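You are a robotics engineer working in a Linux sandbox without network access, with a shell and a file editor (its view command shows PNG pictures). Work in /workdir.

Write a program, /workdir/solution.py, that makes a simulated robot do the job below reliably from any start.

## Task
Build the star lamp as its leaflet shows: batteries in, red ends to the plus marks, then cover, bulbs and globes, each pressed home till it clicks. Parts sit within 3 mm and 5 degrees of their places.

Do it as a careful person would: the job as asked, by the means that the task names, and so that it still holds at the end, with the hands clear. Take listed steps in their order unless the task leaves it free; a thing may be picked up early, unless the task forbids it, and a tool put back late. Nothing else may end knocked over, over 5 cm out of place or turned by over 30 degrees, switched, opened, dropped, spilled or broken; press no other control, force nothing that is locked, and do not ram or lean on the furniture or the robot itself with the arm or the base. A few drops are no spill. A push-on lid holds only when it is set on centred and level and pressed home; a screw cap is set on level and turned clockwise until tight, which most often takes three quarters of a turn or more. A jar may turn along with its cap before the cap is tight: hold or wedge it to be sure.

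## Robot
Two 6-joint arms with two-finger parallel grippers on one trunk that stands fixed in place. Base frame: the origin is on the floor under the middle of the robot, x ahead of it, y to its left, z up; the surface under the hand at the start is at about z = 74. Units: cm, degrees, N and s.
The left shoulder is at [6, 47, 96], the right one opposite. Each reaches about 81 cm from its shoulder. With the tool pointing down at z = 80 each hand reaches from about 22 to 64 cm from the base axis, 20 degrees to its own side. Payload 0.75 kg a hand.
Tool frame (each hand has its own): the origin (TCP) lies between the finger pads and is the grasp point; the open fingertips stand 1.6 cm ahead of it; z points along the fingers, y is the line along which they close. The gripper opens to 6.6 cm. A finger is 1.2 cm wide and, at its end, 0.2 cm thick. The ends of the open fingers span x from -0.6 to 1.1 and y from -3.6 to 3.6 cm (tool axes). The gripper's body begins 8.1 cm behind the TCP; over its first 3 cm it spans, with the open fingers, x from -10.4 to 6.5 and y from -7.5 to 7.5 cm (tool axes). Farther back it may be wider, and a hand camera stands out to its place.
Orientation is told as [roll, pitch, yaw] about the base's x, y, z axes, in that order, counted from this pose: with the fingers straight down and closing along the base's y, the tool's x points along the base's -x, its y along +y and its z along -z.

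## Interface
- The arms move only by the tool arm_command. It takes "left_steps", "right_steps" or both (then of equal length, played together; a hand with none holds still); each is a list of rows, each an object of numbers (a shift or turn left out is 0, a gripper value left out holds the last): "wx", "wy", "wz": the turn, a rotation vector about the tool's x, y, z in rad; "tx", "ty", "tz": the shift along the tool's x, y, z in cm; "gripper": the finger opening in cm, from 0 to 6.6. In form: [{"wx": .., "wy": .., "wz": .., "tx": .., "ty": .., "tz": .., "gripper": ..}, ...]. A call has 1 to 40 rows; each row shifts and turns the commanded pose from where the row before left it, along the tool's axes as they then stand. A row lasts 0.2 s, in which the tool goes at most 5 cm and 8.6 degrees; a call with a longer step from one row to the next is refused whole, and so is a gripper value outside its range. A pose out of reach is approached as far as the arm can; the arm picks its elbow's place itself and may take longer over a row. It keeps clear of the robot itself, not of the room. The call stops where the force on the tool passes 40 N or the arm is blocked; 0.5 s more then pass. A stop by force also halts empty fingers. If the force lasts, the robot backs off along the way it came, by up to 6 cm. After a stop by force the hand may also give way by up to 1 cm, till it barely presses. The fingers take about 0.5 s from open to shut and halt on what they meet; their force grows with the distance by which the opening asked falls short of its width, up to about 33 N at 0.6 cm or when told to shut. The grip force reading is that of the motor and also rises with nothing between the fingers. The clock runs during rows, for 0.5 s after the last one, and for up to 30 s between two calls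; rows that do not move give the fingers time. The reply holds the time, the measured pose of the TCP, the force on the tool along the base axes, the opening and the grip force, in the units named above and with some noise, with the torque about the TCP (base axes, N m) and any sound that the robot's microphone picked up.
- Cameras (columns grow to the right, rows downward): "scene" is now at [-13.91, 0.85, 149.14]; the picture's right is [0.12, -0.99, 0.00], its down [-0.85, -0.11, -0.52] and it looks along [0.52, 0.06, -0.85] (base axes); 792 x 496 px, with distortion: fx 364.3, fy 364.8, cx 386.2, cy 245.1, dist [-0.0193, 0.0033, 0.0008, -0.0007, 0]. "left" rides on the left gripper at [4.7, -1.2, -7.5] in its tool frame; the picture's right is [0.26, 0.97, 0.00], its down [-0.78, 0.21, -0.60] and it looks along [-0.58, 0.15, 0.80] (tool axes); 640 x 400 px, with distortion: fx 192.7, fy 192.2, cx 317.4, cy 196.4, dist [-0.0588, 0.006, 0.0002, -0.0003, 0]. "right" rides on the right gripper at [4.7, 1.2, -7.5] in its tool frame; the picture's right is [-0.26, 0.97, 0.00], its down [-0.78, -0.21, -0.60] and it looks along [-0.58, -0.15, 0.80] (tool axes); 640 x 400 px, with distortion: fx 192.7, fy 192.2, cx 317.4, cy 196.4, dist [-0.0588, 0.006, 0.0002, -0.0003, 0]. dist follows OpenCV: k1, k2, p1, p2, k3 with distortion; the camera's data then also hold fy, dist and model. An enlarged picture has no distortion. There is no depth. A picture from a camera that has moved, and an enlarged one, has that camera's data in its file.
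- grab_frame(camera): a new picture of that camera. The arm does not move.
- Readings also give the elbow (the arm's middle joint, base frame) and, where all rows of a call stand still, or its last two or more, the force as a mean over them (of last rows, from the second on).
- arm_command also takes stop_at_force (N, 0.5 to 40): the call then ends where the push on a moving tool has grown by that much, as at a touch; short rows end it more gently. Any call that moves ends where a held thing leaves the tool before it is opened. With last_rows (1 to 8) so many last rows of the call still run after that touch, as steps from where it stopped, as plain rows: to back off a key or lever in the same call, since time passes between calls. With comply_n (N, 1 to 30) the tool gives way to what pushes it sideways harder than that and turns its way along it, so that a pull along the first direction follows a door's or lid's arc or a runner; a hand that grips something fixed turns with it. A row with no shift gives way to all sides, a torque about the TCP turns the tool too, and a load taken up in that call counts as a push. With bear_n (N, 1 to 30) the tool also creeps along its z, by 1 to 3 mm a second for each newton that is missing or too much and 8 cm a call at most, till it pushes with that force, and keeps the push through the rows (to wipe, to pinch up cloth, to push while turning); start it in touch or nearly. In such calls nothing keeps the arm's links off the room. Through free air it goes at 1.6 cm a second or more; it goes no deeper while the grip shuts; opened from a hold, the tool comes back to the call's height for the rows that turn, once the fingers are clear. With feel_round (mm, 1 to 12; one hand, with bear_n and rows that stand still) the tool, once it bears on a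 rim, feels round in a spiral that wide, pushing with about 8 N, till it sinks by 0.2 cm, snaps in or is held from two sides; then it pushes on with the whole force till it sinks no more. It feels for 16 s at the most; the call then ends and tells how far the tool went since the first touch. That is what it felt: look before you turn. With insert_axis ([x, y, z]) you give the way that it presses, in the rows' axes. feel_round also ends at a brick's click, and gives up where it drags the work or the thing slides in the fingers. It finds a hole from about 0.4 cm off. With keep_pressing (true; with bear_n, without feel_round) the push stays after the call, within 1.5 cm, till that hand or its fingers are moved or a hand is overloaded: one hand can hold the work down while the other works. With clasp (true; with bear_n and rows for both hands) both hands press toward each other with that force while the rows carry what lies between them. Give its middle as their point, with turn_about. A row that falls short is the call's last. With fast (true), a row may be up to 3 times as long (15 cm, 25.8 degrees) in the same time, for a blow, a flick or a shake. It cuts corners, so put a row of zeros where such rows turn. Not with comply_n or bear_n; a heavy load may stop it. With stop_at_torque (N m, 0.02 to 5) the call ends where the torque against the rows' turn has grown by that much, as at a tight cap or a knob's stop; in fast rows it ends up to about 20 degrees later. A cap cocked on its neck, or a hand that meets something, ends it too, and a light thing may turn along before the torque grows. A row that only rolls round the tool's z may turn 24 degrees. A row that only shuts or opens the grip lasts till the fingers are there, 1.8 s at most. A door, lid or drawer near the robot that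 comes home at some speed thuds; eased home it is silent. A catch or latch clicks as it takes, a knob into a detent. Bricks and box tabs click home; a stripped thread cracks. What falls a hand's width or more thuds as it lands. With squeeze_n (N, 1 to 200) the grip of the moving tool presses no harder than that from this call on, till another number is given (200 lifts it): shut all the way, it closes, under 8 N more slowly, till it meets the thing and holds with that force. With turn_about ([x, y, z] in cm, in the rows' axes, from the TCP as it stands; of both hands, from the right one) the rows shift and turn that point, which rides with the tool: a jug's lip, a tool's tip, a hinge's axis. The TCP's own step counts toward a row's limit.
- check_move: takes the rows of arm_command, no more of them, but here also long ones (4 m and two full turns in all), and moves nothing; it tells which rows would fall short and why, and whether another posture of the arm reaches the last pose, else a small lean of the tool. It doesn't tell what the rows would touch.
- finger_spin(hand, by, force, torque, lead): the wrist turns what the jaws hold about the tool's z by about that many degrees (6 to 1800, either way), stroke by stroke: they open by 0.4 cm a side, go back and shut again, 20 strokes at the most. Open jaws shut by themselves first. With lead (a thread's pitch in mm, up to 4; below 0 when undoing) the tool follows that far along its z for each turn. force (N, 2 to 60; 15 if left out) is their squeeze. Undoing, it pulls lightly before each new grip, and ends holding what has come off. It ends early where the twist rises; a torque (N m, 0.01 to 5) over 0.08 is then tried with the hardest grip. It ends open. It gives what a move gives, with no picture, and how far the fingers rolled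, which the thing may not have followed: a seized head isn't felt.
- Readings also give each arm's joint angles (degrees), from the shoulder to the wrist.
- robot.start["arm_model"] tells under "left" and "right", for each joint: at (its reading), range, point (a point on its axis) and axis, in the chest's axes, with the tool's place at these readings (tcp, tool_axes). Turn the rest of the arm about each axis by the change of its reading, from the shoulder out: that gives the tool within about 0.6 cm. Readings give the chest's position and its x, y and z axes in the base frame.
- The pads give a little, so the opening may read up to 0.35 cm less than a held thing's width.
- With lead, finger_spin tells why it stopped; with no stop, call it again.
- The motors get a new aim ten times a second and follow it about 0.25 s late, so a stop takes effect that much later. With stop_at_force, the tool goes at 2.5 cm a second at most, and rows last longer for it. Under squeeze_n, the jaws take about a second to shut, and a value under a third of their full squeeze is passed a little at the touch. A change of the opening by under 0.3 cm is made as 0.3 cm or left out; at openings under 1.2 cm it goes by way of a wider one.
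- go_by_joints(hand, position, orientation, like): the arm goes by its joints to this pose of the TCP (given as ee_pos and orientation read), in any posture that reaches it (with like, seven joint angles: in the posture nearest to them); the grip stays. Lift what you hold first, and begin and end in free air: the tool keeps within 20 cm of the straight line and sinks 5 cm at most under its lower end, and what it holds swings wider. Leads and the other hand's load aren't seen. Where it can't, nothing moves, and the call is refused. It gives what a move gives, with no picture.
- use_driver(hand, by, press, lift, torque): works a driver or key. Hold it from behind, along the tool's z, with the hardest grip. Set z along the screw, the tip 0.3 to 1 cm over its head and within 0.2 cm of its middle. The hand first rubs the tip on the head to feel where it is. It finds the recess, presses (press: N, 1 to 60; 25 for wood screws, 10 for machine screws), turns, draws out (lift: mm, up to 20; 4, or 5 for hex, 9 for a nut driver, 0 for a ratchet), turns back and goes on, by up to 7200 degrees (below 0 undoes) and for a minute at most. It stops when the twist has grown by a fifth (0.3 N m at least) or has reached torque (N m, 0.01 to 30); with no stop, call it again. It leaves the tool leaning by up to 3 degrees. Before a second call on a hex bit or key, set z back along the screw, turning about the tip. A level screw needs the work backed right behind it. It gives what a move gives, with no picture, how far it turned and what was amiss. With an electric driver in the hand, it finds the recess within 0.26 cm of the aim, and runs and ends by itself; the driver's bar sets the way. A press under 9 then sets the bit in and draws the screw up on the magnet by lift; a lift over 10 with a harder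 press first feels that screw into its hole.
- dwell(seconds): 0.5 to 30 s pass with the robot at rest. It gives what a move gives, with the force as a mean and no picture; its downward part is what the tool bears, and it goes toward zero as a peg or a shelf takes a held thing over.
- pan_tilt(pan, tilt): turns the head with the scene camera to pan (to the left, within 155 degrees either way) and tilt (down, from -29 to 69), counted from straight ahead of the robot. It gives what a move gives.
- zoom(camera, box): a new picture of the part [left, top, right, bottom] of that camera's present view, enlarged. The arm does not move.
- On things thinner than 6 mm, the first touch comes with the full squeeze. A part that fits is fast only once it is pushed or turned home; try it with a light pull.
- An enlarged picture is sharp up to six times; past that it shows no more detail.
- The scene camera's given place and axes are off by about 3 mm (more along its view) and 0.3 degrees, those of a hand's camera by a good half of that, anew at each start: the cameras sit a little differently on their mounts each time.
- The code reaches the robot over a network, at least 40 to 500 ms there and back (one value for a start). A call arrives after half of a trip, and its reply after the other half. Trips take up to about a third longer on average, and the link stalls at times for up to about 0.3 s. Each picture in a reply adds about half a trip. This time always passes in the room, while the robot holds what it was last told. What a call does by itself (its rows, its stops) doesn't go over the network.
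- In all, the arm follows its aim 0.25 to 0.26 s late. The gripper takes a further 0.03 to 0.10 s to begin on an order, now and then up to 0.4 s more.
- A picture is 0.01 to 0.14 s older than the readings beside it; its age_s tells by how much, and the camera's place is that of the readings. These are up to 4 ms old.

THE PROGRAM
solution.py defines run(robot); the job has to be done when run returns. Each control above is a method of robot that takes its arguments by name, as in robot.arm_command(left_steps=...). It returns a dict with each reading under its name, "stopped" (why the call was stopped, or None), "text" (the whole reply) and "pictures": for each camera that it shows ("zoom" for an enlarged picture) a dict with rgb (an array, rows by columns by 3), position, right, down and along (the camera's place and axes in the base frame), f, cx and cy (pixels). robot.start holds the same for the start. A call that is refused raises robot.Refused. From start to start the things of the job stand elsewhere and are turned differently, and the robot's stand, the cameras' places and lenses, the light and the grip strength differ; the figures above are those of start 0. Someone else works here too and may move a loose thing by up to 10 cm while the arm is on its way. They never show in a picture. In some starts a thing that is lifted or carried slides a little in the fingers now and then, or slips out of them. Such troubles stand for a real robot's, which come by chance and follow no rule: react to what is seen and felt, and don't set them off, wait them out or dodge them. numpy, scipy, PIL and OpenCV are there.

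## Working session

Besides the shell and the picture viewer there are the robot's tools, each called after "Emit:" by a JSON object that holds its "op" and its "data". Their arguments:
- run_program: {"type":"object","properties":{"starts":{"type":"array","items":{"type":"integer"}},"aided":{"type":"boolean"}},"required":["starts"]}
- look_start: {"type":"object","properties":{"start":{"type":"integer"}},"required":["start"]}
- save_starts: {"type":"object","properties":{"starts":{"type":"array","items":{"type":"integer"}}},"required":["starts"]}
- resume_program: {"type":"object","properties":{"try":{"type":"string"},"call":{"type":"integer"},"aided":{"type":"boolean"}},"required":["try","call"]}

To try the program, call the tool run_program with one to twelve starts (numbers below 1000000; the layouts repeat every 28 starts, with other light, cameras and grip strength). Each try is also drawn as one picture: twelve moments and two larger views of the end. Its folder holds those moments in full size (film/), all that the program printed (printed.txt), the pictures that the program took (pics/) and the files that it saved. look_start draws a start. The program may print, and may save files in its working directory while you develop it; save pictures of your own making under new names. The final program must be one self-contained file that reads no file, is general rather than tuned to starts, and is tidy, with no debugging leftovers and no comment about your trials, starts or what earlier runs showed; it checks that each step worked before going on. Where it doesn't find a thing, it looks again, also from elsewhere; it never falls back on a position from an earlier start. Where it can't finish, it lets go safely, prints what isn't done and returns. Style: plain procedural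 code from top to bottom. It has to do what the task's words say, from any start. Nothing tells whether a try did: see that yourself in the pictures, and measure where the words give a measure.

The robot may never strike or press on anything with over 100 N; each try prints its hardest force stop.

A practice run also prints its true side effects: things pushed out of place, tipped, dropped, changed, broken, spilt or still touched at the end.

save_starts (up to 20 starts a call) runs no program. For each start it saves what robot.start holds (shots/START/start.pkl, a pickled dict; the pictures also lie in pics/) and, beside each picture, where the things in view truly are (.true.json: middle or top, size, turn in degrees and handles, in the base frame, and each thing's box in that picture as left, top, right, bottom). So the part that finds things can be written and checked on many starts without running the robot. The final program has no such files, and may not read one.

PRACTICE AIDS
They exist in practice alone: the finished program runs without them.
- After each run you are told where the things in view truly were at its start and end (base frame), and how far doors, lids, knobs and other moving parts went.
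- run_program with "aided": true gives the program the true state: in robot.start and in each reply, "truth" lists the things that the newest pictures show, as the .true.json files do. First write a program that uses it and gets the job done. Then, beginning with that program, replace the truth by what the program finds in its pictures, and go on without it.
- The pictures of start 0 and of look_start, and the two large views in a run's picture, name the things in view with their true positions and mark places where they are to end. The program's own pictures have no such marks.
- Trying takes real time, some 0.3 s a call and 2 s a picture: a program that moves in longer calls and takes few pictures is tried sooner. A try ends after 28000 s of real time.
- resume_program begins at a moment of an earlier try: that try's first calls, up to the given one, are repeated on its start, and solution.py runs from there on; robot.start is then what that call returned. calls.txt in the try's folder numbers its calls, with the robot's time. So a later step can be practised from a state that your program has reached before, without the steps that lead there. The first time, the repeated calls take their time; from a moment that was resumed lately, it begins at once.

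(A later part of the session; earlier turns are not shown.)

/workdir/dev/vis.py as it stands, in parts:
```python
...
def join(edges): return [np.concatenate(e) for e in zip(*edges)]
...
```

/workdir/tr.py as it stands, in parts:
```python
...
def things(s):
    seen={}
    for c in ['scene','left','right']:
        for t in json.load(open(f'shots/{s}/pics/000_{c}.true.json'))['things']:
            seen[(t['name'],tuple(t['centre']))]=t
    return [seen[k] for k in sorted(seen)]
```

```bash
cd /workdir; cat runs/009_start4/printed.txt | head -42
```

```text
right t 2.4 cmd [ 56. -18.  82.] err [-0.44 -0.16  0.42] [-0.04 -0.98  0.82  0.19  0.74 -0.23] F [-10.4, -5.7, 1.4] w 0.0 
down 3.7 p [ 56.01 -17.99  79.92] lead [ 0.06  1.15 -0.36 -0.18 -0.35  0.24] F [1.68 1.35 3.51] [-0.15, 0.2, 0.1] T [ 0.29 -2.12 -1.64  0.1  -0.35 -0.07] 
down 4.9 p [ 55.92 -18.01  78.11] lead [ 0.05  0.82 -0.27 -0.14 -0.56  0.24] F [-2.95 -1.63  3.33] [-0.11, 0.25, 0.06] T [ 0.1  -1.04  0.38 -0.01  0.65 -0.  ] 
down 6.1 p [ 55.86 -18.06  77.09] lead [ 0.06  0.86 -0.35 -0.02 -0.73  0.06] F [-7.44 -3.49  3.73] [-0.13, 0.24, 0.11] T [ 0.52 -0.32  2.01 -0.11  1.53 -0.06] 
down 7.4 p [ 55.94 -18.03  76.75] lead [ 0.03  0.98 -0.26  0.21 -0.76 -0.29] F [-10.47  -5.9    5.91] [-0.13, 0.23, 0.12] T [ 0.21 -0.83  2.68 -0.21  2.02 -0.07] 
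down 8.6 p [ 56.13 -17.89  76.76] lead [ 0.05  1.42 -0.15 -0.12 -0.76  0.01] F [-11.92  -6.65  10.64] [-0.17, 0.23, 0.08] T [ 0.22 -3.25  1.74 -0.12  1.97 -0.04] 
down 9.9 p [ 56.39 -17.73  76.73] lead [ 0.01  1.7   0.19  0.04 -0.79 -0.37] F [-13.53  -7.3   14.62] [-0.19, 0.29, 0.09] T [ 0.37 -5.2   1.09 -0.03  2.04 -0.04] 
down 11.1 p [ 56.6  -17.62  76.74] lead [ 0.03  2.12  0.36 -0.07 -0.88 -0.16] F [-13.34  -7.16  17.87] [-0.21, 0.3, 0.07] T [ 0.37 -7.16 -0.07  0.07  1.75 -0.02] 
press3 12.5 p [ 56.64 -17.6   76.73] lead [ 0.04  2.44  0.65 -0.65 -0.47  0.13] F [-10.54  -5.51  18.05] [0.04, -0.14, -0.09] T [ 0.22 -8.4  -1.79  0.28  0.65  0.04] 
press6 13.8 p [ 56.64 -17.61  76.73] lead [-0.02  2.83  0.91 -0.69 -0.12 -0.2 ] F [-0.8  -1.07 20.87] [-0.08, 0.29, 0.02] T [ -0.29 -11.67  -6.07   0.53  -1.02   0.06] 
press9 15.0 p [ 56.63 -17.61  76.73] lead [-0.03  3.23  1.11 -1.12  0.25  0.13] F [-4.19 -1.39 23.75] [0.06, -0.01, -0.12] T [  0.41 -13.08  -6.21   0.73  -0.94   0.12] 
press12 16.2 p [ 56.62 -17.6   76.74] lead [-0.16  3.6   1.51 -0.76  0.38  0.1 ] F [-9.13 -2.97 24.11] [0.14, -0.33, -0.11] T [  1.07 -12.62  -4.83   0.64  -0.34   0.03] 
press15 17.5 p [ 56.61 -17.6   76.74] lead [-0.28  3.95  1.9  -0.37  0.52 -0.57] F [-4.28 -0.25 25.21] [0.19, -0.45, -0.09] T [  1.04 -14.47  -7.29   0.76  -1.53  -0.01] 
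press20 18.7 p [ 56.54 -17.63  76.75] lead [-0.31  4.59  2.46 -0.74  0.57 -0.31] F [-1.12  2.56 26.93] [0.13, -0.17, -0.03] T [  1.59 -15.96  -9.01   1.01  -2.02   0.01] 
press25 20.0 p [ 56.54 -17.64  76.74] lead [-0.33  5.24  2.8  -1.41  1.24  0.06] F [11.69  8.47 33.25] [-0.1, -0.03, 0.13] T [  0.98 -22.14 -15.84   1.15  -4.8   -0.16] 
j0+1 21.2 p [ 56.54 -17.64  76.73] lead [ 0.63  5.26  2.72 -1.23  1.39  0.24] F [17.27  6.73 34.82] [0.03, -0.18, -0.06] T [ -1.73 -24.05 -18.03   0.99  -6.11   0.01] 
j0-1 22.5 p [ 56.53 -17.63  76.73] lead [-1.41  5.25  2.79 -1.05  1.29  0.23] F [10.25 13.09 33.08] [0.12, -0.39, 0.09] T [  3.69 -22.62 -16.5    1.65  -5.13  -0.17] 
j0+0 23.8 p [ 56.53 -17.64  76.74] lead [-0.39  5.25  2.8  -1.08  1.24 -0.1 ] F [10.53  8.67 33.09] [0.15, -0.31, -0.06] T [  1.23 -22.22 -15.82   1.36  -4.98  -0.  ] 
j2+1 24.8 p [ 56.7  -17.79  76.79] lead [-0.19  5.32  3.26 -1.23  1.65  0.3 ] F [18.98 12.46 35.35] [-0.02, -0.02, 0.06] T [  0.83 -25.   -19.52   1.45  -6.49  -0.07] stopped in row 3 (right hand): the force on the tool passed its limit at 43 N (the readings are from after the stop); the commanded pose is now the measured one
j2-1 26.2 p [ 56.98 -17.54  77.15] lead [-0.36  5.3   2.82 -0.65  1.42 -0.3 ] F [-7.2  -4.3  -0.03] [0.0, 0.06, 0.02] T [-0.05  1.65  3.   -0.18  1.53  0.  ] 
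j2+0 27.4 p [ 57.   -17.52  77.18] lead [-0.41  5.35  3.35 -0.52  1.62 -0.54] F [1.29 0.28 0.97] [-0.16, 0.21, 0.07] T [-0.17 -0.55 -0.51 -0.07 -0.06 -0.04] 
j4+1 28.7 p [ 56.48 -17.55  76.97] lead [-0.39  5.3   3.41 -1.04  1.99 -0.21] F [1.78 0.78 0.16] [-0.01, -0.21, -0.05] T [-0.18 -0.64 -0.92 -0.03 -0.57 -0.02] 
j4-1 29.9 p [ 57.46 -17.36  77.39] lead [-0.38  5.32  3.4  -1.04  1.06  0.03] F [-2.25 -1.89  0.53] [-0.04, 0.25, 0.0] T [-0.31  0.46  1.06 -0.03  0.67  0.07] 
j4+0 31.2 p [ 57.02 -17.4   77.22] lead [-0.4   5.36  3.29 -1.26  1.9   0.17] F [ 0.6   0.71 -0.28] [0.02, -0.26, -0.01] T [ 0.17 -0.24 -0.45 -0.03 -0.36 -0.07] 
j3+1 32.4 p [ 56.8  -17.    77.29] lead [-0.41  5.34  3.34 -0.74  1.52  0.13] F [ 0.49  0.08 -0.32] [-0.05, -0.11, 0.04] T [-0.07  0.03 -0.13 -0.12 -0.15 -0.09] 
j3-1 33.6 p [ 57.06 -17.9   77.06] lead [-0.42  5.32  3.41 -1.21  1.34 -0.13] F [-3.62 -1.3  -0.23] [0.15, -0.18, -0.1] T [0.29 0.63 1.19 0.09 0.49 0.08] 
j3+0 34.9 p [ 56.91 -17.52  77.15] lead [-0.39  5.37  3.28 -0.81  1.45  0.01] F [1.41 0.99 0.54] [-0.14, 0.21, 0.1] T [ 0.19 -0.39 -0.53 -0.02 -0.07 -0.06] 
Traceback (most recent call last):
  File "solution.py", line 106, in run
    p[2]=80;jq(robot,h,[q0,ik(h,p-[0,0,2],R),ik(h,p,R),ik(h,p+[0,0,2],R)],'up')
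            ~~^^^^^^^^^^^^^^^^^^^^^^^^^^^^^^^^^^^^^^^^^^^^^^^^^^^^^^^^^^^^^^^^^
  File "solution.py", line 92, in jq
    r=robot.arm_command(**{h+'_steps':sum([rows_to(*a,*b,1) for a,b in zip(P,P[1:])],[])},**kw);CMD[h]=P[-1]
```

```bash
cd /workdir; ls; ls dev runs; cat dev/base.py; cat dev/vis.py
```

```text
dev
pics
runs
shots
solution.py
start0
tr.py
dev:
base.py
calib_data.py
kin.py
mont.py
vis.py

runs:
002_start1
004_start0
005_start0
006_start0
007_start0
007_start1
008_start2
009_start4
import numpy as np, pickle, cv2, time
from scipy.spatial.transform import Rotation as Rot
np.set_printoptions(precision=2,suppress=True,linewidth=160)
R0=np.diag([-1.,1.,-1.])
LOG=[]
def pose(r,h):
    return np.array(r[h+'_ee_pos']), Rot.from_euler('xyz',r[h+'_orientation'],degrees=True).as_matrix()@R0
def ori(az,tilt,roll=0):
    return Rot.from_euler('z',az,degrees=True).as_matrix()@Rot.from_euler('y',-tilt,degrees=True).as_matrix()@R0@Rot.from_euler('z',roll,degrees=True).as_matrix()
def rows_to(p0,Ra,p1,Rb,n=None,step=3.,g=None):
    rv=Rot.from_matrix(Ra.T@Rb).as_rotvec()
    if n is None: n=max(1,int(np.ceil(max(np.linalg.norm(p1-p0)/step,np.linalg.norm(rv)/.13))))
    rows=[];rv=rv/n;R=Ra
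    for i in range(n):
        t=R.T@(p1-p0)/n
        rows.append(dict(tx=t[0],ty=t[1],tz=t[2],wx=rv[0],wy=rv[1],wz=rv[2]))
        if g is not None: rows[-1]['gripper']=g
        R=R@Rot.from_rotvec(rv).as_matrix()
    return rows
def proj(c,P):
    d=np.array(P)-c['position'];z=d@c['along']
    return c['cx']+c['f']*(d@c['right'])/z,c['cy']+c['f']*(d@c['down'])/z
CMD={}
def init(robot):
    for h in ('left','right'): CMD[h]=pose(robot.start,h)
def go(robot,h,p,R=None,n=None,step=3.,g=None,say=True,**kw):
    p=np.array(p,float); R=CMD[h][1] if R is None else R
    r=robot.arm_command(**{h+'_steps':rows_to(*CMD[h],p,R,n,step,g)},**kw)
    CMD[h]=(p,R)
    q,Q=pose(r,h)
    if say: print(h,'t',r['time_s'],'cmd',p,'err',q-p,np.degrees(Rot.from_matrix(Q@R.T).as_rotvec()),'F',r[h+'_force'],'w',r[h+'_width'],r['stopped'] or '')
    LOG.append(('go',h,p,R,{k:v for k,v in r.items() if k!='pictures'}))
    return r
def zoom_at(robot,cam,c,P,w):
    u,v=proj(c,P)
    return robot.zoom(camera=cam,box=[u-w,v-w*.625,u+w,v+w*.625])
SH={'left':np.array([6.,47,96]),'right':np.array([6.,-47,96])}
L1=np.hypot(30,5.955);A1=np.arctan2(5.955,30);L2=30.;L3=19.97
def Rz(a): c,s=np.cos(a),np.sin(a);return np.array([[c,-s,0],[s,c,0],[0,0,1.]])
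def Ry(a): c,s=np.cos(a),np.sin(a);return np.array([[c,0,s],[0,1.,0],[-s,0,c]])
def fk(h,q):
    A=Rz(q[0]);p=SH[h]+A@Ry(q[1]+A1)[:,2]*L1;A=A@Ry(q[1]+q[2]);p=p+A[:,2]*L2
    R=A@Rz(q[3])@Ry(q[4])@Rz(q[5]);return p+R[:,2]*L3,R
def ik(h,p,R):
    w=p-R[:,2]*L3-SH[h];r=np.hypot(w[0],w[1]);d=np.hypot(r,w[2])
    if d>L1+L2-.01: return None
    q0=np.arctan2(w[1],w[0]);a=np.arccos((L1**2+d*d-L2**2)/(2*L1*d));b=np.arccos((L1**2+L2**2-d*d)/(2*L1*L2))
    q1=np.arctan2(r,w[2])-a-A1;q2=np.pi-b+A1
    M=(Rz(q0)@Ry(q1+q2)).T@R
    return np.array([q0,q1,q2,np.arctan2(M[1,2],M[0,2]),np.arccos(M[2,2]),np.arctan2(M[2,1],-M[2,0])])
def rad(h,p):
    d=np.array(p)-SH[h];return np.degrees(np.arctan2(d[1],d[0]))
def goj(robot,h,p,R,g=None,**kw):
    p=np.array(p,float);qa=ik(h,*CMD[h]);qb=ik(h,p,R)
    n=int(np.ceil(np.abs(qb-qa)@np.array([1,1,1,1,1,1])/.14))+1
    while True:
        P=[fk(h,qa+(qb-qa)*i/n) for i in range(n+1)]
        if max(max(np.linalg.norm(a[0]-b[0])/4,np.linalg.norm(Rot.from_matrix(a[1].T@b[1]).as_rotvec())/.145) for a,b in zip(P,P[1:]))>.8 or n<=2: break
        n-=1
    rows=sum([rows_to(*a,*b,1,g=g) for a,b in zip(P,P[1:])],[])
    for i in range(0,n,40): r=robot.arm_command(**{h+'_steps':rows[i:i+40]},**kw)
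    CMD[h]=(p,R);q,Q=pose(r,h)
    print(h,'t',r['time_s'],'cmd',p,'err',q-p,np.degrees(ik(h,q,Q)-qb),'F',r[h+'_force'],'w',r[h+'_width'],r['stopped'] or '')
    LOG.append(('go',h,p,R,{k:v for k,v in r.items() if k!='pictures'}))
    return r
def snap(robot,cam,box=None):
    if box is None: p=robot.grab_frame(camera=cam)['pictures'][cam]
    else: p=robot.zoom(camera=cam,box=[float(x) for x in box])['pictures']['zoom']
    LOG.append(('pic',cam,p));return p
def save(): pickle.dump(LOG,open('log.pkl','wb'))
def mount(robot,h):
    c=robot.start['pictures'][h];p,R=pose(robot.start,h)
    return R.T@(c['position']-p),R.T@np.array([c['right'],c['down'],c['along']]).T
BODY=np.array([[0,y,1.6] for y in(-3.6,3.6)]+[[x,y,z] for x in(-3,3) for y in(-7.5,7.5) for z in(-7,-11)]+[[6.5,y,-7] for y in(-3,3)]+[[-10.6,y,z] for y in(-2.2,2.2) for z in(-8.5,-13)])
LIM=np.radians([[-170,170],[-90,68],[22,165],[-170,170],[8,103],[-168,168]])
import numpy as np,cv2
from numpy.linalg import norm,inv
from scipy.spatial.transform import Rotation as Rot
def unit(v): return v/np.maximum(norm(v,axis=-1,keepdims=True),1e-9)
def frame(p=(0,0,0),R=np.eye(3)):
    T=np.eye(4);T[:3,:3]=R;T[:3,3]=p;return T
def twist(x): return frame(x[:3],Rot.from_rotvec(x[3:6]).as_matrix())
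def untwist(T): return np.r_[T[:3,3],Rot.from_matrix(T[:3,:3]).as_rotvec()]
def apply(T,P): return P@T[:3,:3].T+T[:3,3]
def pixels(pic,P):
    return P[...,:2]/np.maximum(P[...,2:],.5)*pic['f']+[pic['cx'],pic['cy']]
def sample(img,uv):
    return cv2.remap(img,uv[...,0].astype(np.float32),uv[...,1].astype(np.float32),cv2.INTER_LINEAR,borderMode=cv2.BORDER_REPLICATE)
def prep(c):
    return dict(f=c['f'],cx=c['cx'],cy=c['cy'],rgb=c['rgb'],img=cv2.GaussianBlur(c['rgb'].astype(np.float32),(0,0),.8),T=frame(c['position'],Rot.from_matrix(np.array([c['right'],c['down'],c['along']]).T).as_matrix()))
def find_edges(img,uv,n,colour,reach,least=14):
    s=np.arange(-reach-2,reach+2.01,.5)
    v=np.einsum('ijk,ik->ij',sample(img,uv[:,None]+s[None,:,None]*n[:,None]),colour)
    g=v[:,6:]-v[:,:-6];s=s[3:-3]
    k=np.clip(np.argmax(g*(1-.4*(s/reach)**2),1),1,len(s)-2);i=np.arange(len(k))
    a,b,c=g[i,k-1],g[i,k],g[i,k+1]
    ok=(b>least)&(b>=a)&(b>=c)
    return s[k]+.25*(c-a)/np.maximum(2*b-a-c,1e-3)*ok,ok
def lathe(profile,n=32):
    a=np.linspace(0,2*np.pi,n,endpoint=False)
    return np.array([[r*np.cos(t),r*np.sin(t),z] for r,z in profile for t in a])
def outline(pic,T,pts,colour,step=6):
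    uv=pixels(pic,apply(T,pts));k=cv2.convexHull(uv.astype(np.float32),returnPoints=False)[:,0];k=np.r_[k,k[0]]
    d=np.diff(uv[k],axis=0);s=np.r_[0,np.cumsum(norm(d,axis=1))]
    at=np.linspace(0,s[-1],int(np.clip(s[-1]/step,12,90)),endpoint=False)+s[-1]/200
    P=np.stack([np.interp(at,s,pts[k,j]) for j in range(3)],1)
    n=unit(d[np.searchsorted(s,at)-1])[:,::-1]*[1,-1]
    return P,n,np.tile(colour,(len(P),1))
def segment(pic,T,a,b,side,colour,step=7):
    uv=pixels(pic,apply(T,np.array([a,b])));m=int(np.clip(norm(uv[1]-uv[0])/step,2,24))
    P=a+np.outer((np.arange(m)+.8)/(m+.6),b-a);A=apply(T,np.array([a,b]));mid=A[np.argmax(A[:,2])]
    nn=np.cross(A[0],A[1]);n=unit(nn[:2])*np.sign(nn@(T[:3,:3]@side))
    return P,np.tile(n,(m,1)),np.tile(colour,(m,1))
def covered(pic,uv,solid,margin):
    hull=cv2.convexHull(pixels(pic,solid).astype(np.float32))[:,0]
    n=unit(np.roll(hull,-1,0)-hull)[:,::-1]*[1,-1]
    return (uv@n.T-(hull*n).sum(1)).max(1)<margin
def join(edges): return [np.concatenate(e) for e in zip(*edges)]
def keep(e,m): return [a[m] for a in e]
def fingers(w):
    half=np.array([[-.135,0,1.6],[.865,0,1.6],[-.135,.18,1.6],[.865,.18,1.6],[-1.8,.3,-3],[1.7,.3,-3],[-1.8,2.5,-3],[1.75,2.5,-3],[-2,3.6,-4.2],[2.1,3.6,-4.2],[-2.4,.4,-6],[2.2,.4,-6]])+[0,w/2,0]
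    return [half,half*[1,-1,1]]
G=np.array([0,1.,0]);B=np.array([0,0,1.]);UP=np.array([0,0,1.])
SP=dict(Ro=12.5,Ri=6.214,rt=.323,hr=.526,bx=3.065,by=2.618,Rs=7.95,rb=.9,rs=.9,hs=.99,H=2.7,ch=.165)
def star_edges(pic,T,m=SP,hide=()):
    eye=inv(T)[:3,3];a=np.radians(np.arange(10)*36);dirs=np.c_[np.cos(a),np.sin(a),0*a]
    out=dirs*np.tile([m['Ro'],m['Ri']],5)[:,None];E=[];K=[]
    n0=unit(np.cross(out[1]-out[0],UP));inn=out*(1-m['rt']/(n0@out[0]))
    def add(e,k): E.append(e);K.append(np.full(len(e[0]),k))
    for i in range(10):
        j=(i+1)%10;n=unit(np.cross(out[j]-out[i],UP))
        z=m['hr']*((eye-inn[i])@n>0)
        add(segment(pic,T,inn[i]+z*UP,inn[j]+z*UP,-n,B),0)
        if (eye-out[i])@n<0: add(segment(pic,T,out[i]+m['hr']*UP,out[j]+m['hr']*UP,n,B),1)
    c=np.array([[1,1,0],[-1,1,0],[-1,-1,0],[1,-1,0]])*[m['bx'],m['by'],0]
    for i in range(4): add(segment(pic,T,c[i],c[i-1],c[i]+c[i-1],G),2)
    socks=[lathe([(m['rb'],0),(m['rs'],m['hs']-m['ch']),(m['rs']-m['ch'],m['hs'])])+d*m['Rs'] for d in dirs[::2]]
    for s in socks: add(outline(pic,T,s,G),3)
    e=join(E)+[np.concatenate(K)];uv=pixels(pic,apply(T,e[0]));ok=np.ones(len(uv),bool)
    for s in socks: ok&=(e[3]==3)|~covered(pic,uv,apply(T,s),3)
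    for s in hide: ok&=~covered(pic,uv,s,4)
    return keep(e,ok)
def fit(views,x,spread,reaches):
    """views: (pic, place(x)->T, edges(pic,T))"""
    x0=np.array(x,float);x=x0.copy();W=np.diag(1/np.array(spread,float)**2) if np.ndim(spread)==1 else inv(spread)
    for reach in reaches:
        obs=[];total=0
        for pic,place,edges in views:
            T=place(x);P,n,col=edges(pic,T)[:3];C=apply(T,P);uv=pixels(pic,C)
            m=(C[:,2]>1)&(uv>4).all(1)&(uv<np.array(pic['img'].shape[1::-1])-5).all(1);total+=m.sum()
            if not m.any(): continue
            P,n,col,uv=keep((P,n,col,uv),m);d,ok=find_edges(pic['img'],uv,n,col,reach)
            obs.append((pic,place,P[ok],n[ok],(uv+n*d[:,None])[ok]))
        res=lambda x:np.concatenate([[]]+[((pixels(pic,apply(place(x),P))-q)*n).sum(1) for pic,place,P,n,q in obs])
        r=res(x);J=np.stack([(res(x+h)-r)/1e-5 for h in np.eye(len(x))*1e-5],1);dx=np.zeros(len(x))
        for k in (1,.6,.4,.3,.25):
            sg=max(reach*k*.6,.8);w=1/(1+((r+J@dx)/sg)**2)**2/max(sg,2)**2
            H=J.T@(J*w[:,None])+W;dx=np.linalg.solve(H,-J.T@(w*r)-W@(x-x0))
        x=x+dx
    return x,inv(H),int((np.abs(r+J@dx)<1.5).sum()),int(total)
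def draw(pic,T,e,im=None,col=(0,255,0)):
    if im is None: im=pic['rgb'][...,::-1].copy()
    for u in pixels(pic,apply(T,e[0])):
        if np.abs(u).max()<3000: cv2.circle(im,tuple(np.round(u*8).astype(int).tolist()),8,col,-1,cv2.LINE_AA,3)
    return im
```

View /workdir/start0/pics/000_scene.png

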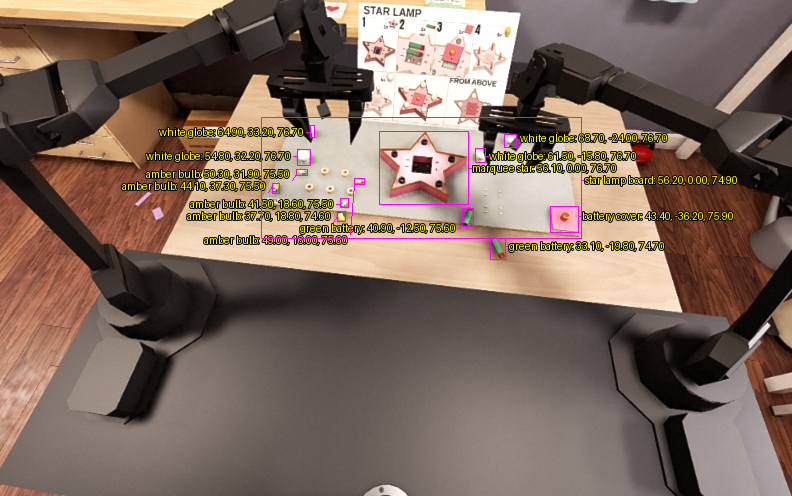

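```bash
cd /workdir; ls pics runs/002_start1/pics runs/004_start0/pics runs/005_start0/pics runs/006_start0/pics | grep -v json | tr '\n' ' '; cat tr.py; cat dev/mont.py dev/kin.py; cat /tmp/b.py
```

```text
pics: m.png m2.png  runs/002_start1/pics: 000_left.png 000_right.png 000_scene.png  runs/004_start0/pics: 000_left.png 000_right.png 000_scene.png 003_scene.png 004_zoom.png 005_zoom.png 006_zoom.png 007_zoom.png 008_zoom.png 009_zoom.png 010_zoom.png 011_zoom.png 012_zoom.png 013_zoom.png  runs/005_start0/pics: 000_left.png 000_right.png 000_scene.png 008_scene.png 009_zoom.png 011_zoom.png 013_zoom.png 016_right.png 074_right.png 075_scene.png  runs/006_start0/pics: 000_left.png 000_right.png 000_scene.png 005_right.png 006_zoom.png 008_right.png 009_zoom.png 011_right.png 012_zoom.png 015_right.png 016_zoom.png 018_right.png 019_zoom.png 023_scene.png 025_zoom.png import json
def things(s):
    seen={}
    for c in ['scene','left','right']:
        for t in json.load(open(f'shots/{s}/pics/000_{c}.true.json'))['things']:
            seen[(t['name'],tuple(t['centre']))]=t
    return [seen[k] for k in sorted(seen)]
import cv2,numpy as np,sys,glob,os
def mont(files,out='/workdir/pics/m.png',cols=2,w=792):
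    ims=[]
    for f in files:
        im=cv2.imread(f) if isinstance(f,str) else f
        im=cv2.resize(im,(w,int(w*.63)),interpolation=cv2.INTER_AREA if im.shape[1]>w else cv2.INTER_CUBIC)
        if isinstance(f,str): cv2.putText(im,os.path.basename(f)[:-4],(4,16),0,.5,(0,255,255),1)
        ims.append(im)
    while len(ims)%cols: ims.append(ims[0]*0)
    cv2.imwrite(out,np.vstack([np.hstack(ims[i:i+cols]) for i in range(0,len(ims),cols)]))
if __name__=='__main__':
    a=sys.argv[1:];cols=2
    if a[0].isdigit(): cols=int(a[0]);a=a[1:]
    mont([f for f in a if not os.path.basename(f).startswith('000_')],cols=cols,w=1584//cols)
import sys;sys.path.insert(0,'/workdir/dev')
from base import *
from vis import *
def chain(h,q):
    A=Rz(q[0]);s=SH[h];y=A[:,1];e=s+A@Ry(q[1]+A1)[:,2]*L1;A=A@Ry(q[1]+q[2]);w=e+A[:,2]*L2
    A4=A@Rz(q[3]);R=A4@Ry(q[4])@Rz(q[5]);p=w+R[:,2]*L3
    return np.array([s,s,e,w,w,w]),np.array([[0,0,1],y,y,A[:,2],A4[:,1],R[:,2]]),p,R
def jac(h,q):
    o,a,p,R=chain(h,q);return np.vstack([np.cross(a,p-o).T,a.T])
def grav(h,q):
    o,a,p,R=chain(h,q)
    M=[(1,.8,o[1]+.7*(o[2]-o[1])),(2,.8,o[2]+.35*(o[3]-o[2])),(3,.35,o[2]+.85*(o[3]-o[2])),(4,.4,o[3]+R[:,2]*4.5),(5,.65,o[3]+R[:,2]*11-R[:,0]*1.2)]
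    return np.array([sum(np.cross(c-o[j],[0,0,-m*.0981])@a[j] for k,m,c in M if k>=j) for j in range(6)])
import sys;sys.path.insert(0,'/workdir/dev')
from base import *
from vis import *
from mont import mont
from scipy.optimize import least_squares
D=[]
for s in (0,1):
    L=pickle.load(open(f'runs/007_start{s}/log.pkl','rb'));k=0
    for e in L:
        if e[0]=='go': r=e[4]
        if e[0]=='pic':
            if k in list(range(30,34))+list(range(64,68)):
                c=e[2];h=e[1];p,R=pose(r,h)
                D.append((2*s+(h=='left'),r[h+'_width'],dict(c,p=R.T@(c['position']-p),R=R.T@np.array([c['right'],c['down'],c['along']]).T,img=cv2.GaussianBlur(c['rgb'].astype(np.float32),(0,0),.8))))
            k+=1
def edges(x,w):
    xa,xb,t,k1,k2,k3,dl,ky=x[:8];E=[]
    for s in (1,-1):
        y=w/2+dl
        segs=[([xa,y,1.6],[xb,y,1.6],[0,-1,.5]),([xb,y,1.6],[xb-k1*2,y+ky*2,-.4],[0,-1,0]),([xa,y+t,1.6],[xa+k2*2,y+t+k3*2,-.4],[1,.3,1]),([xa,y,1.6],[xa,y+t,1.6],[1,0,1])]
        for j,(a,b,o) in enumerate(segs):
            a,b,o=[np.array(v)*[1,s,1] for v in (a,b,o)]
            for u in np.linspace(.1,.9,10) if j<3 else [.5]: E.append((a+(b-a)*u,b-a,o,j,s))
    return [np.array(v) for v in zip(*E)]
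x=np.array([.85,-.35,.2,.25,.25,.45,0,0]+[0]*12)
for reach in (25,12,6,4,3):
    obs=[]
    for i,w,c in D:
        P,T,O,J,S=edges(x,w);cc=dict(c,p=c['p']+x[8+3*i:][:3]);uv=project(cc,P);t=unit(project(cc,P+.01*T)-uv);n=t[:,::-1]*[1,-1];n*=np.sign((n*(project(cc,P+.01*O)-uv)).sum(1))[:,None]
        d,ok=find_edges(c['img'],uv,n,np.ones((len(P),3))/3,reach,30)
        ok&=~((J<2)&(w<3)&(S*c['p'][1]>0))
        obs.append((uv+n*d[:,None],n,ok))
    def res(x):
        o=[x[8:]/.15]
        for (i,w,c),(q,n,ok) in zip(D,obs):
            o.append((((project(dict(c,p=c['p']+x[8+3*i:][:3]),edges(x,w)[0])-q)*n).sum(1))[ok])
        return np.concatenate(o)
    s=least_squares(res,x,loss='soft_l1');x=s.x;print(np.round(x[:8],3).tolist(),x[8:].reshape(4,3).round(2).tolist(),len(s.fun),np.median(np.abs(s.fun)))
ims=[]
for (i,w,c),(q,n,ok) in list(zip(D,obs))[::3]:
    im=c['rgb'][...,::-1].copy()
    for u,o in zip(project(dict(c,p=c['p']+x[8+3*i:][:3]),edges(x,w)[0]),ok): cv2.circle(im,tuple(np.round(u).astype(int)),1,(0,255,0) if o else (0,0,255),-1)
    ims.append(im)
mont(ims,cols=3,w=528)
```

```bash
cd /workdir; python3 -c "
from tr import things
for s in range(28):
    T=things(s)
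    T=list(T.values()) if isinstance(T,dict) else T
    def f(n): return ' '.join('(%.0f,%.0f)'%tuple(t['centre'][:2]) for t in T if n in t['name'] and 'board' not in t['name'])
    print(s,'S',f('marquee'),'B',f('green'),'C',f('cover'),'b',f('bulb'),'G',f('globe'))
"
```

```text
0 S (56,0) B (33,-20) (41,-12) C (43,-36) b (38,19) (42,19) (44,37) (49,16) (50,32) G (55,32) (62,-16) (65,33) (69,-24) (70,-32)
1 S (56,0) B (23,-8) (40,-14) C (49,-32) b (35,20) (40,32) (42,20) (50,35) (51,30) G (56,-24) (57,24) (64,-36) (68,24) (71,-29)
2 S (56,-5) B (35,-27) (48,-43) C (48,-35) b (31,-17) (42,14) (42,26) (46,26) (50,28) G (57,-41) (59,26) (64,22) (65,-38) (68,-25)
3 S (56,0) B (42,-16) (51,-35) C (43,-27) b (38,-15) (40,29) (42,33) (43,19) (48,16) G (56,-29) (59,27) (60,32) (68,-15) (71,-26)
4 S (56,0) B (26,-0) (30,-21) C (49,-31) b (42,28) (44,25) (44,31) (48,37) (51,29) G (56,22) (57,34) (57,-24) (60,-33) (67,-31)
5 S (61,-5) B (36,-20) (40,-30) C (50,-41) b (40,33) (42,13) (46,20) (49,25) (53,14) G (58,18) (63,-39) (65,-21) (68,-34) (73,18)
6 S (56,0) B (38,-13) (43,-23) C (48,-33) b (40,35) (42,18) (43,26) (44,37) (49,28) G (57,-32) (58,35) (59,-20) (63,36) (69,-20)
7 S (56,-5) B (32,-16) (44,-32) C (45,-42) b (30,15) (31,21) (33,20) (42,15) (50,33) G (56,-39) (56,20) (64,-40) (67,17) (72,-29)
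8 S (56,0) B (25,-9) (43,-37) C (47,-26) b (29,18) (34,17) (42,38) (44,33) (48,-14) G (58,-25) (62,30) (62,-32) (65,-20) (69,29)
9 S (56,-5) B (37,-24) (45,-29) C (43,-38) b (31,11) (36,12) (44,28) (47,16) (51,12) G (54,-28) (57,-40) (63,12) (68,17) (69,-20)
10 S (56,0) B (46,-26) (51,-28) C (38,-20) b (40,17) (43,34) (44,20) (45,38) (48,33) G (52,-38) (53,36) (58,34) (59,-26) (71,-32)
11 S (56,0) B (42,-16) (45,-38) C (47,-29) b (27,17) (35,23) (46,35) (50,22) (50,38) G (53,17) (54,-27) (57,-36) (66,25) (73,-25)
12 S (56,0) B (46,-20) (51,-37) C (36,-24) b (42,16) (44,22) (47,22) (50,32) (50,36) G (57,-36) (62,25) (64,-34) (66,19) (67,-27)
13 S (56,0) B (38,-16) (46,-36) C (51,-24) b (38,-8) (41,36) (43,26) (46,21) (46,33) G (51,31) (61,-23) (61,36) (68,-23) (71,10)
14 S (56,0) B (34,-20) (47,-24) C (51,-36) b (26,22) (40,36) (41,27) (46,38) (51,23) G (53,35) (57,16) (64,-20) (68,-31) (71,-24)
15 S (61,-5) B (33,-20) (47,-41) C (45,-29) b (34,18) (42,17) (47,27) (51,27) (56,33) G (60,-38) (64,25) (69,-39) (72,21) (77,-36)
16 S (56,-10) B (35,-22) (50,-32) C (44,-43) b (38,11) (41,12) (45,21) (48,6) (51,26) G (59,-42) (65,21) (65,6) (66,-43) (69,-27)
17 S (56,-5) B (30,-14) (46,-40) C (40,-28) b (28,10) (38,20) (40,25) (46,26) (50,29) G (54,-36) (56,-21) (60,-41) (61,12) (61,24)
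18 S (61,5) B (33,-16) (51,-20) C (48,-28) b (37,33) (42,24) (44,31) (52,24) (54,34) G (59,24) (61,-15) (64,-28) (70,-28) (75,20)
19 S (56,10) B (29,-10) (50,-19) C (47,-27) b (34,4) (40,28) (42,48) (47,47) (50,37) G (55,-26) (61,-26) (63,39) (64,45) (65,-18)
20 S (56,0) B (40,-10) (46,-24) C (46,-34) b (35,24) (36,22) (37,36) (41,28) (50,32) G (53,-25) (60,-31) (60,25) (65,-17) (66,24)
21 S (56,0) B (26,-1) (50,-16) C (44,-27) b (37,34) (43,23) (43,18) (48,38) (49,20) G (53,34) (57,-20) (58,17) (68,-29) (68,-18)
22 S (56,5) B (28,-10) (44,-14) C (45,-26) b (30,26) (41,26) (44,38) (45,25) (48,29) G (55,-27) (55,-21) (62,34) (65,28) (70,-25)
23 S (56,10) B (28,-1) (48,-15) C (36,-10) b (30,29) (33,46) (40,36) (46,30) (48,43) G (56,-21) (59,44) (64,-26) (65,-16) (70,18)
24 S (56,0) B (28,-8) (40,-20) C (48,-34) b (30,22) (35,36) (40,31) (48,18) (48,25) G (56,-28) (61,-19) (62,28) (66,34) (71,-26)
25 S (56,-5) B (33,-14) (50,-24) C (48,-33) b (35,14) (39,12) (41,28) (46,14) (49,31) G (52,27) (58,-30) (65,-40) (68,-28) (69,21)
26 S (56,5) B (28,0) (48,-12) C (50,-24) b (35,24) (37,21) (41,31) (43,25) (46,26) G (53,37) (62,-23) (63,-30) (66,27) (72,-25)
27 S (56,0) B (26,-22) (50,-37) C (47,-29) b (29,18) (38,16) (42,19) (49,20) (50,37) G (55,-28) (55,28) (63,-25) (68,-34) (68,19)
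```

```bash
cd /workdir; python3 dev/mont.py 3 runs/004_start0/pics/00[4-9]_zoom.png runs/004_start0/pics/01[0-2]_zoom.png
```

```text
(no output)
```

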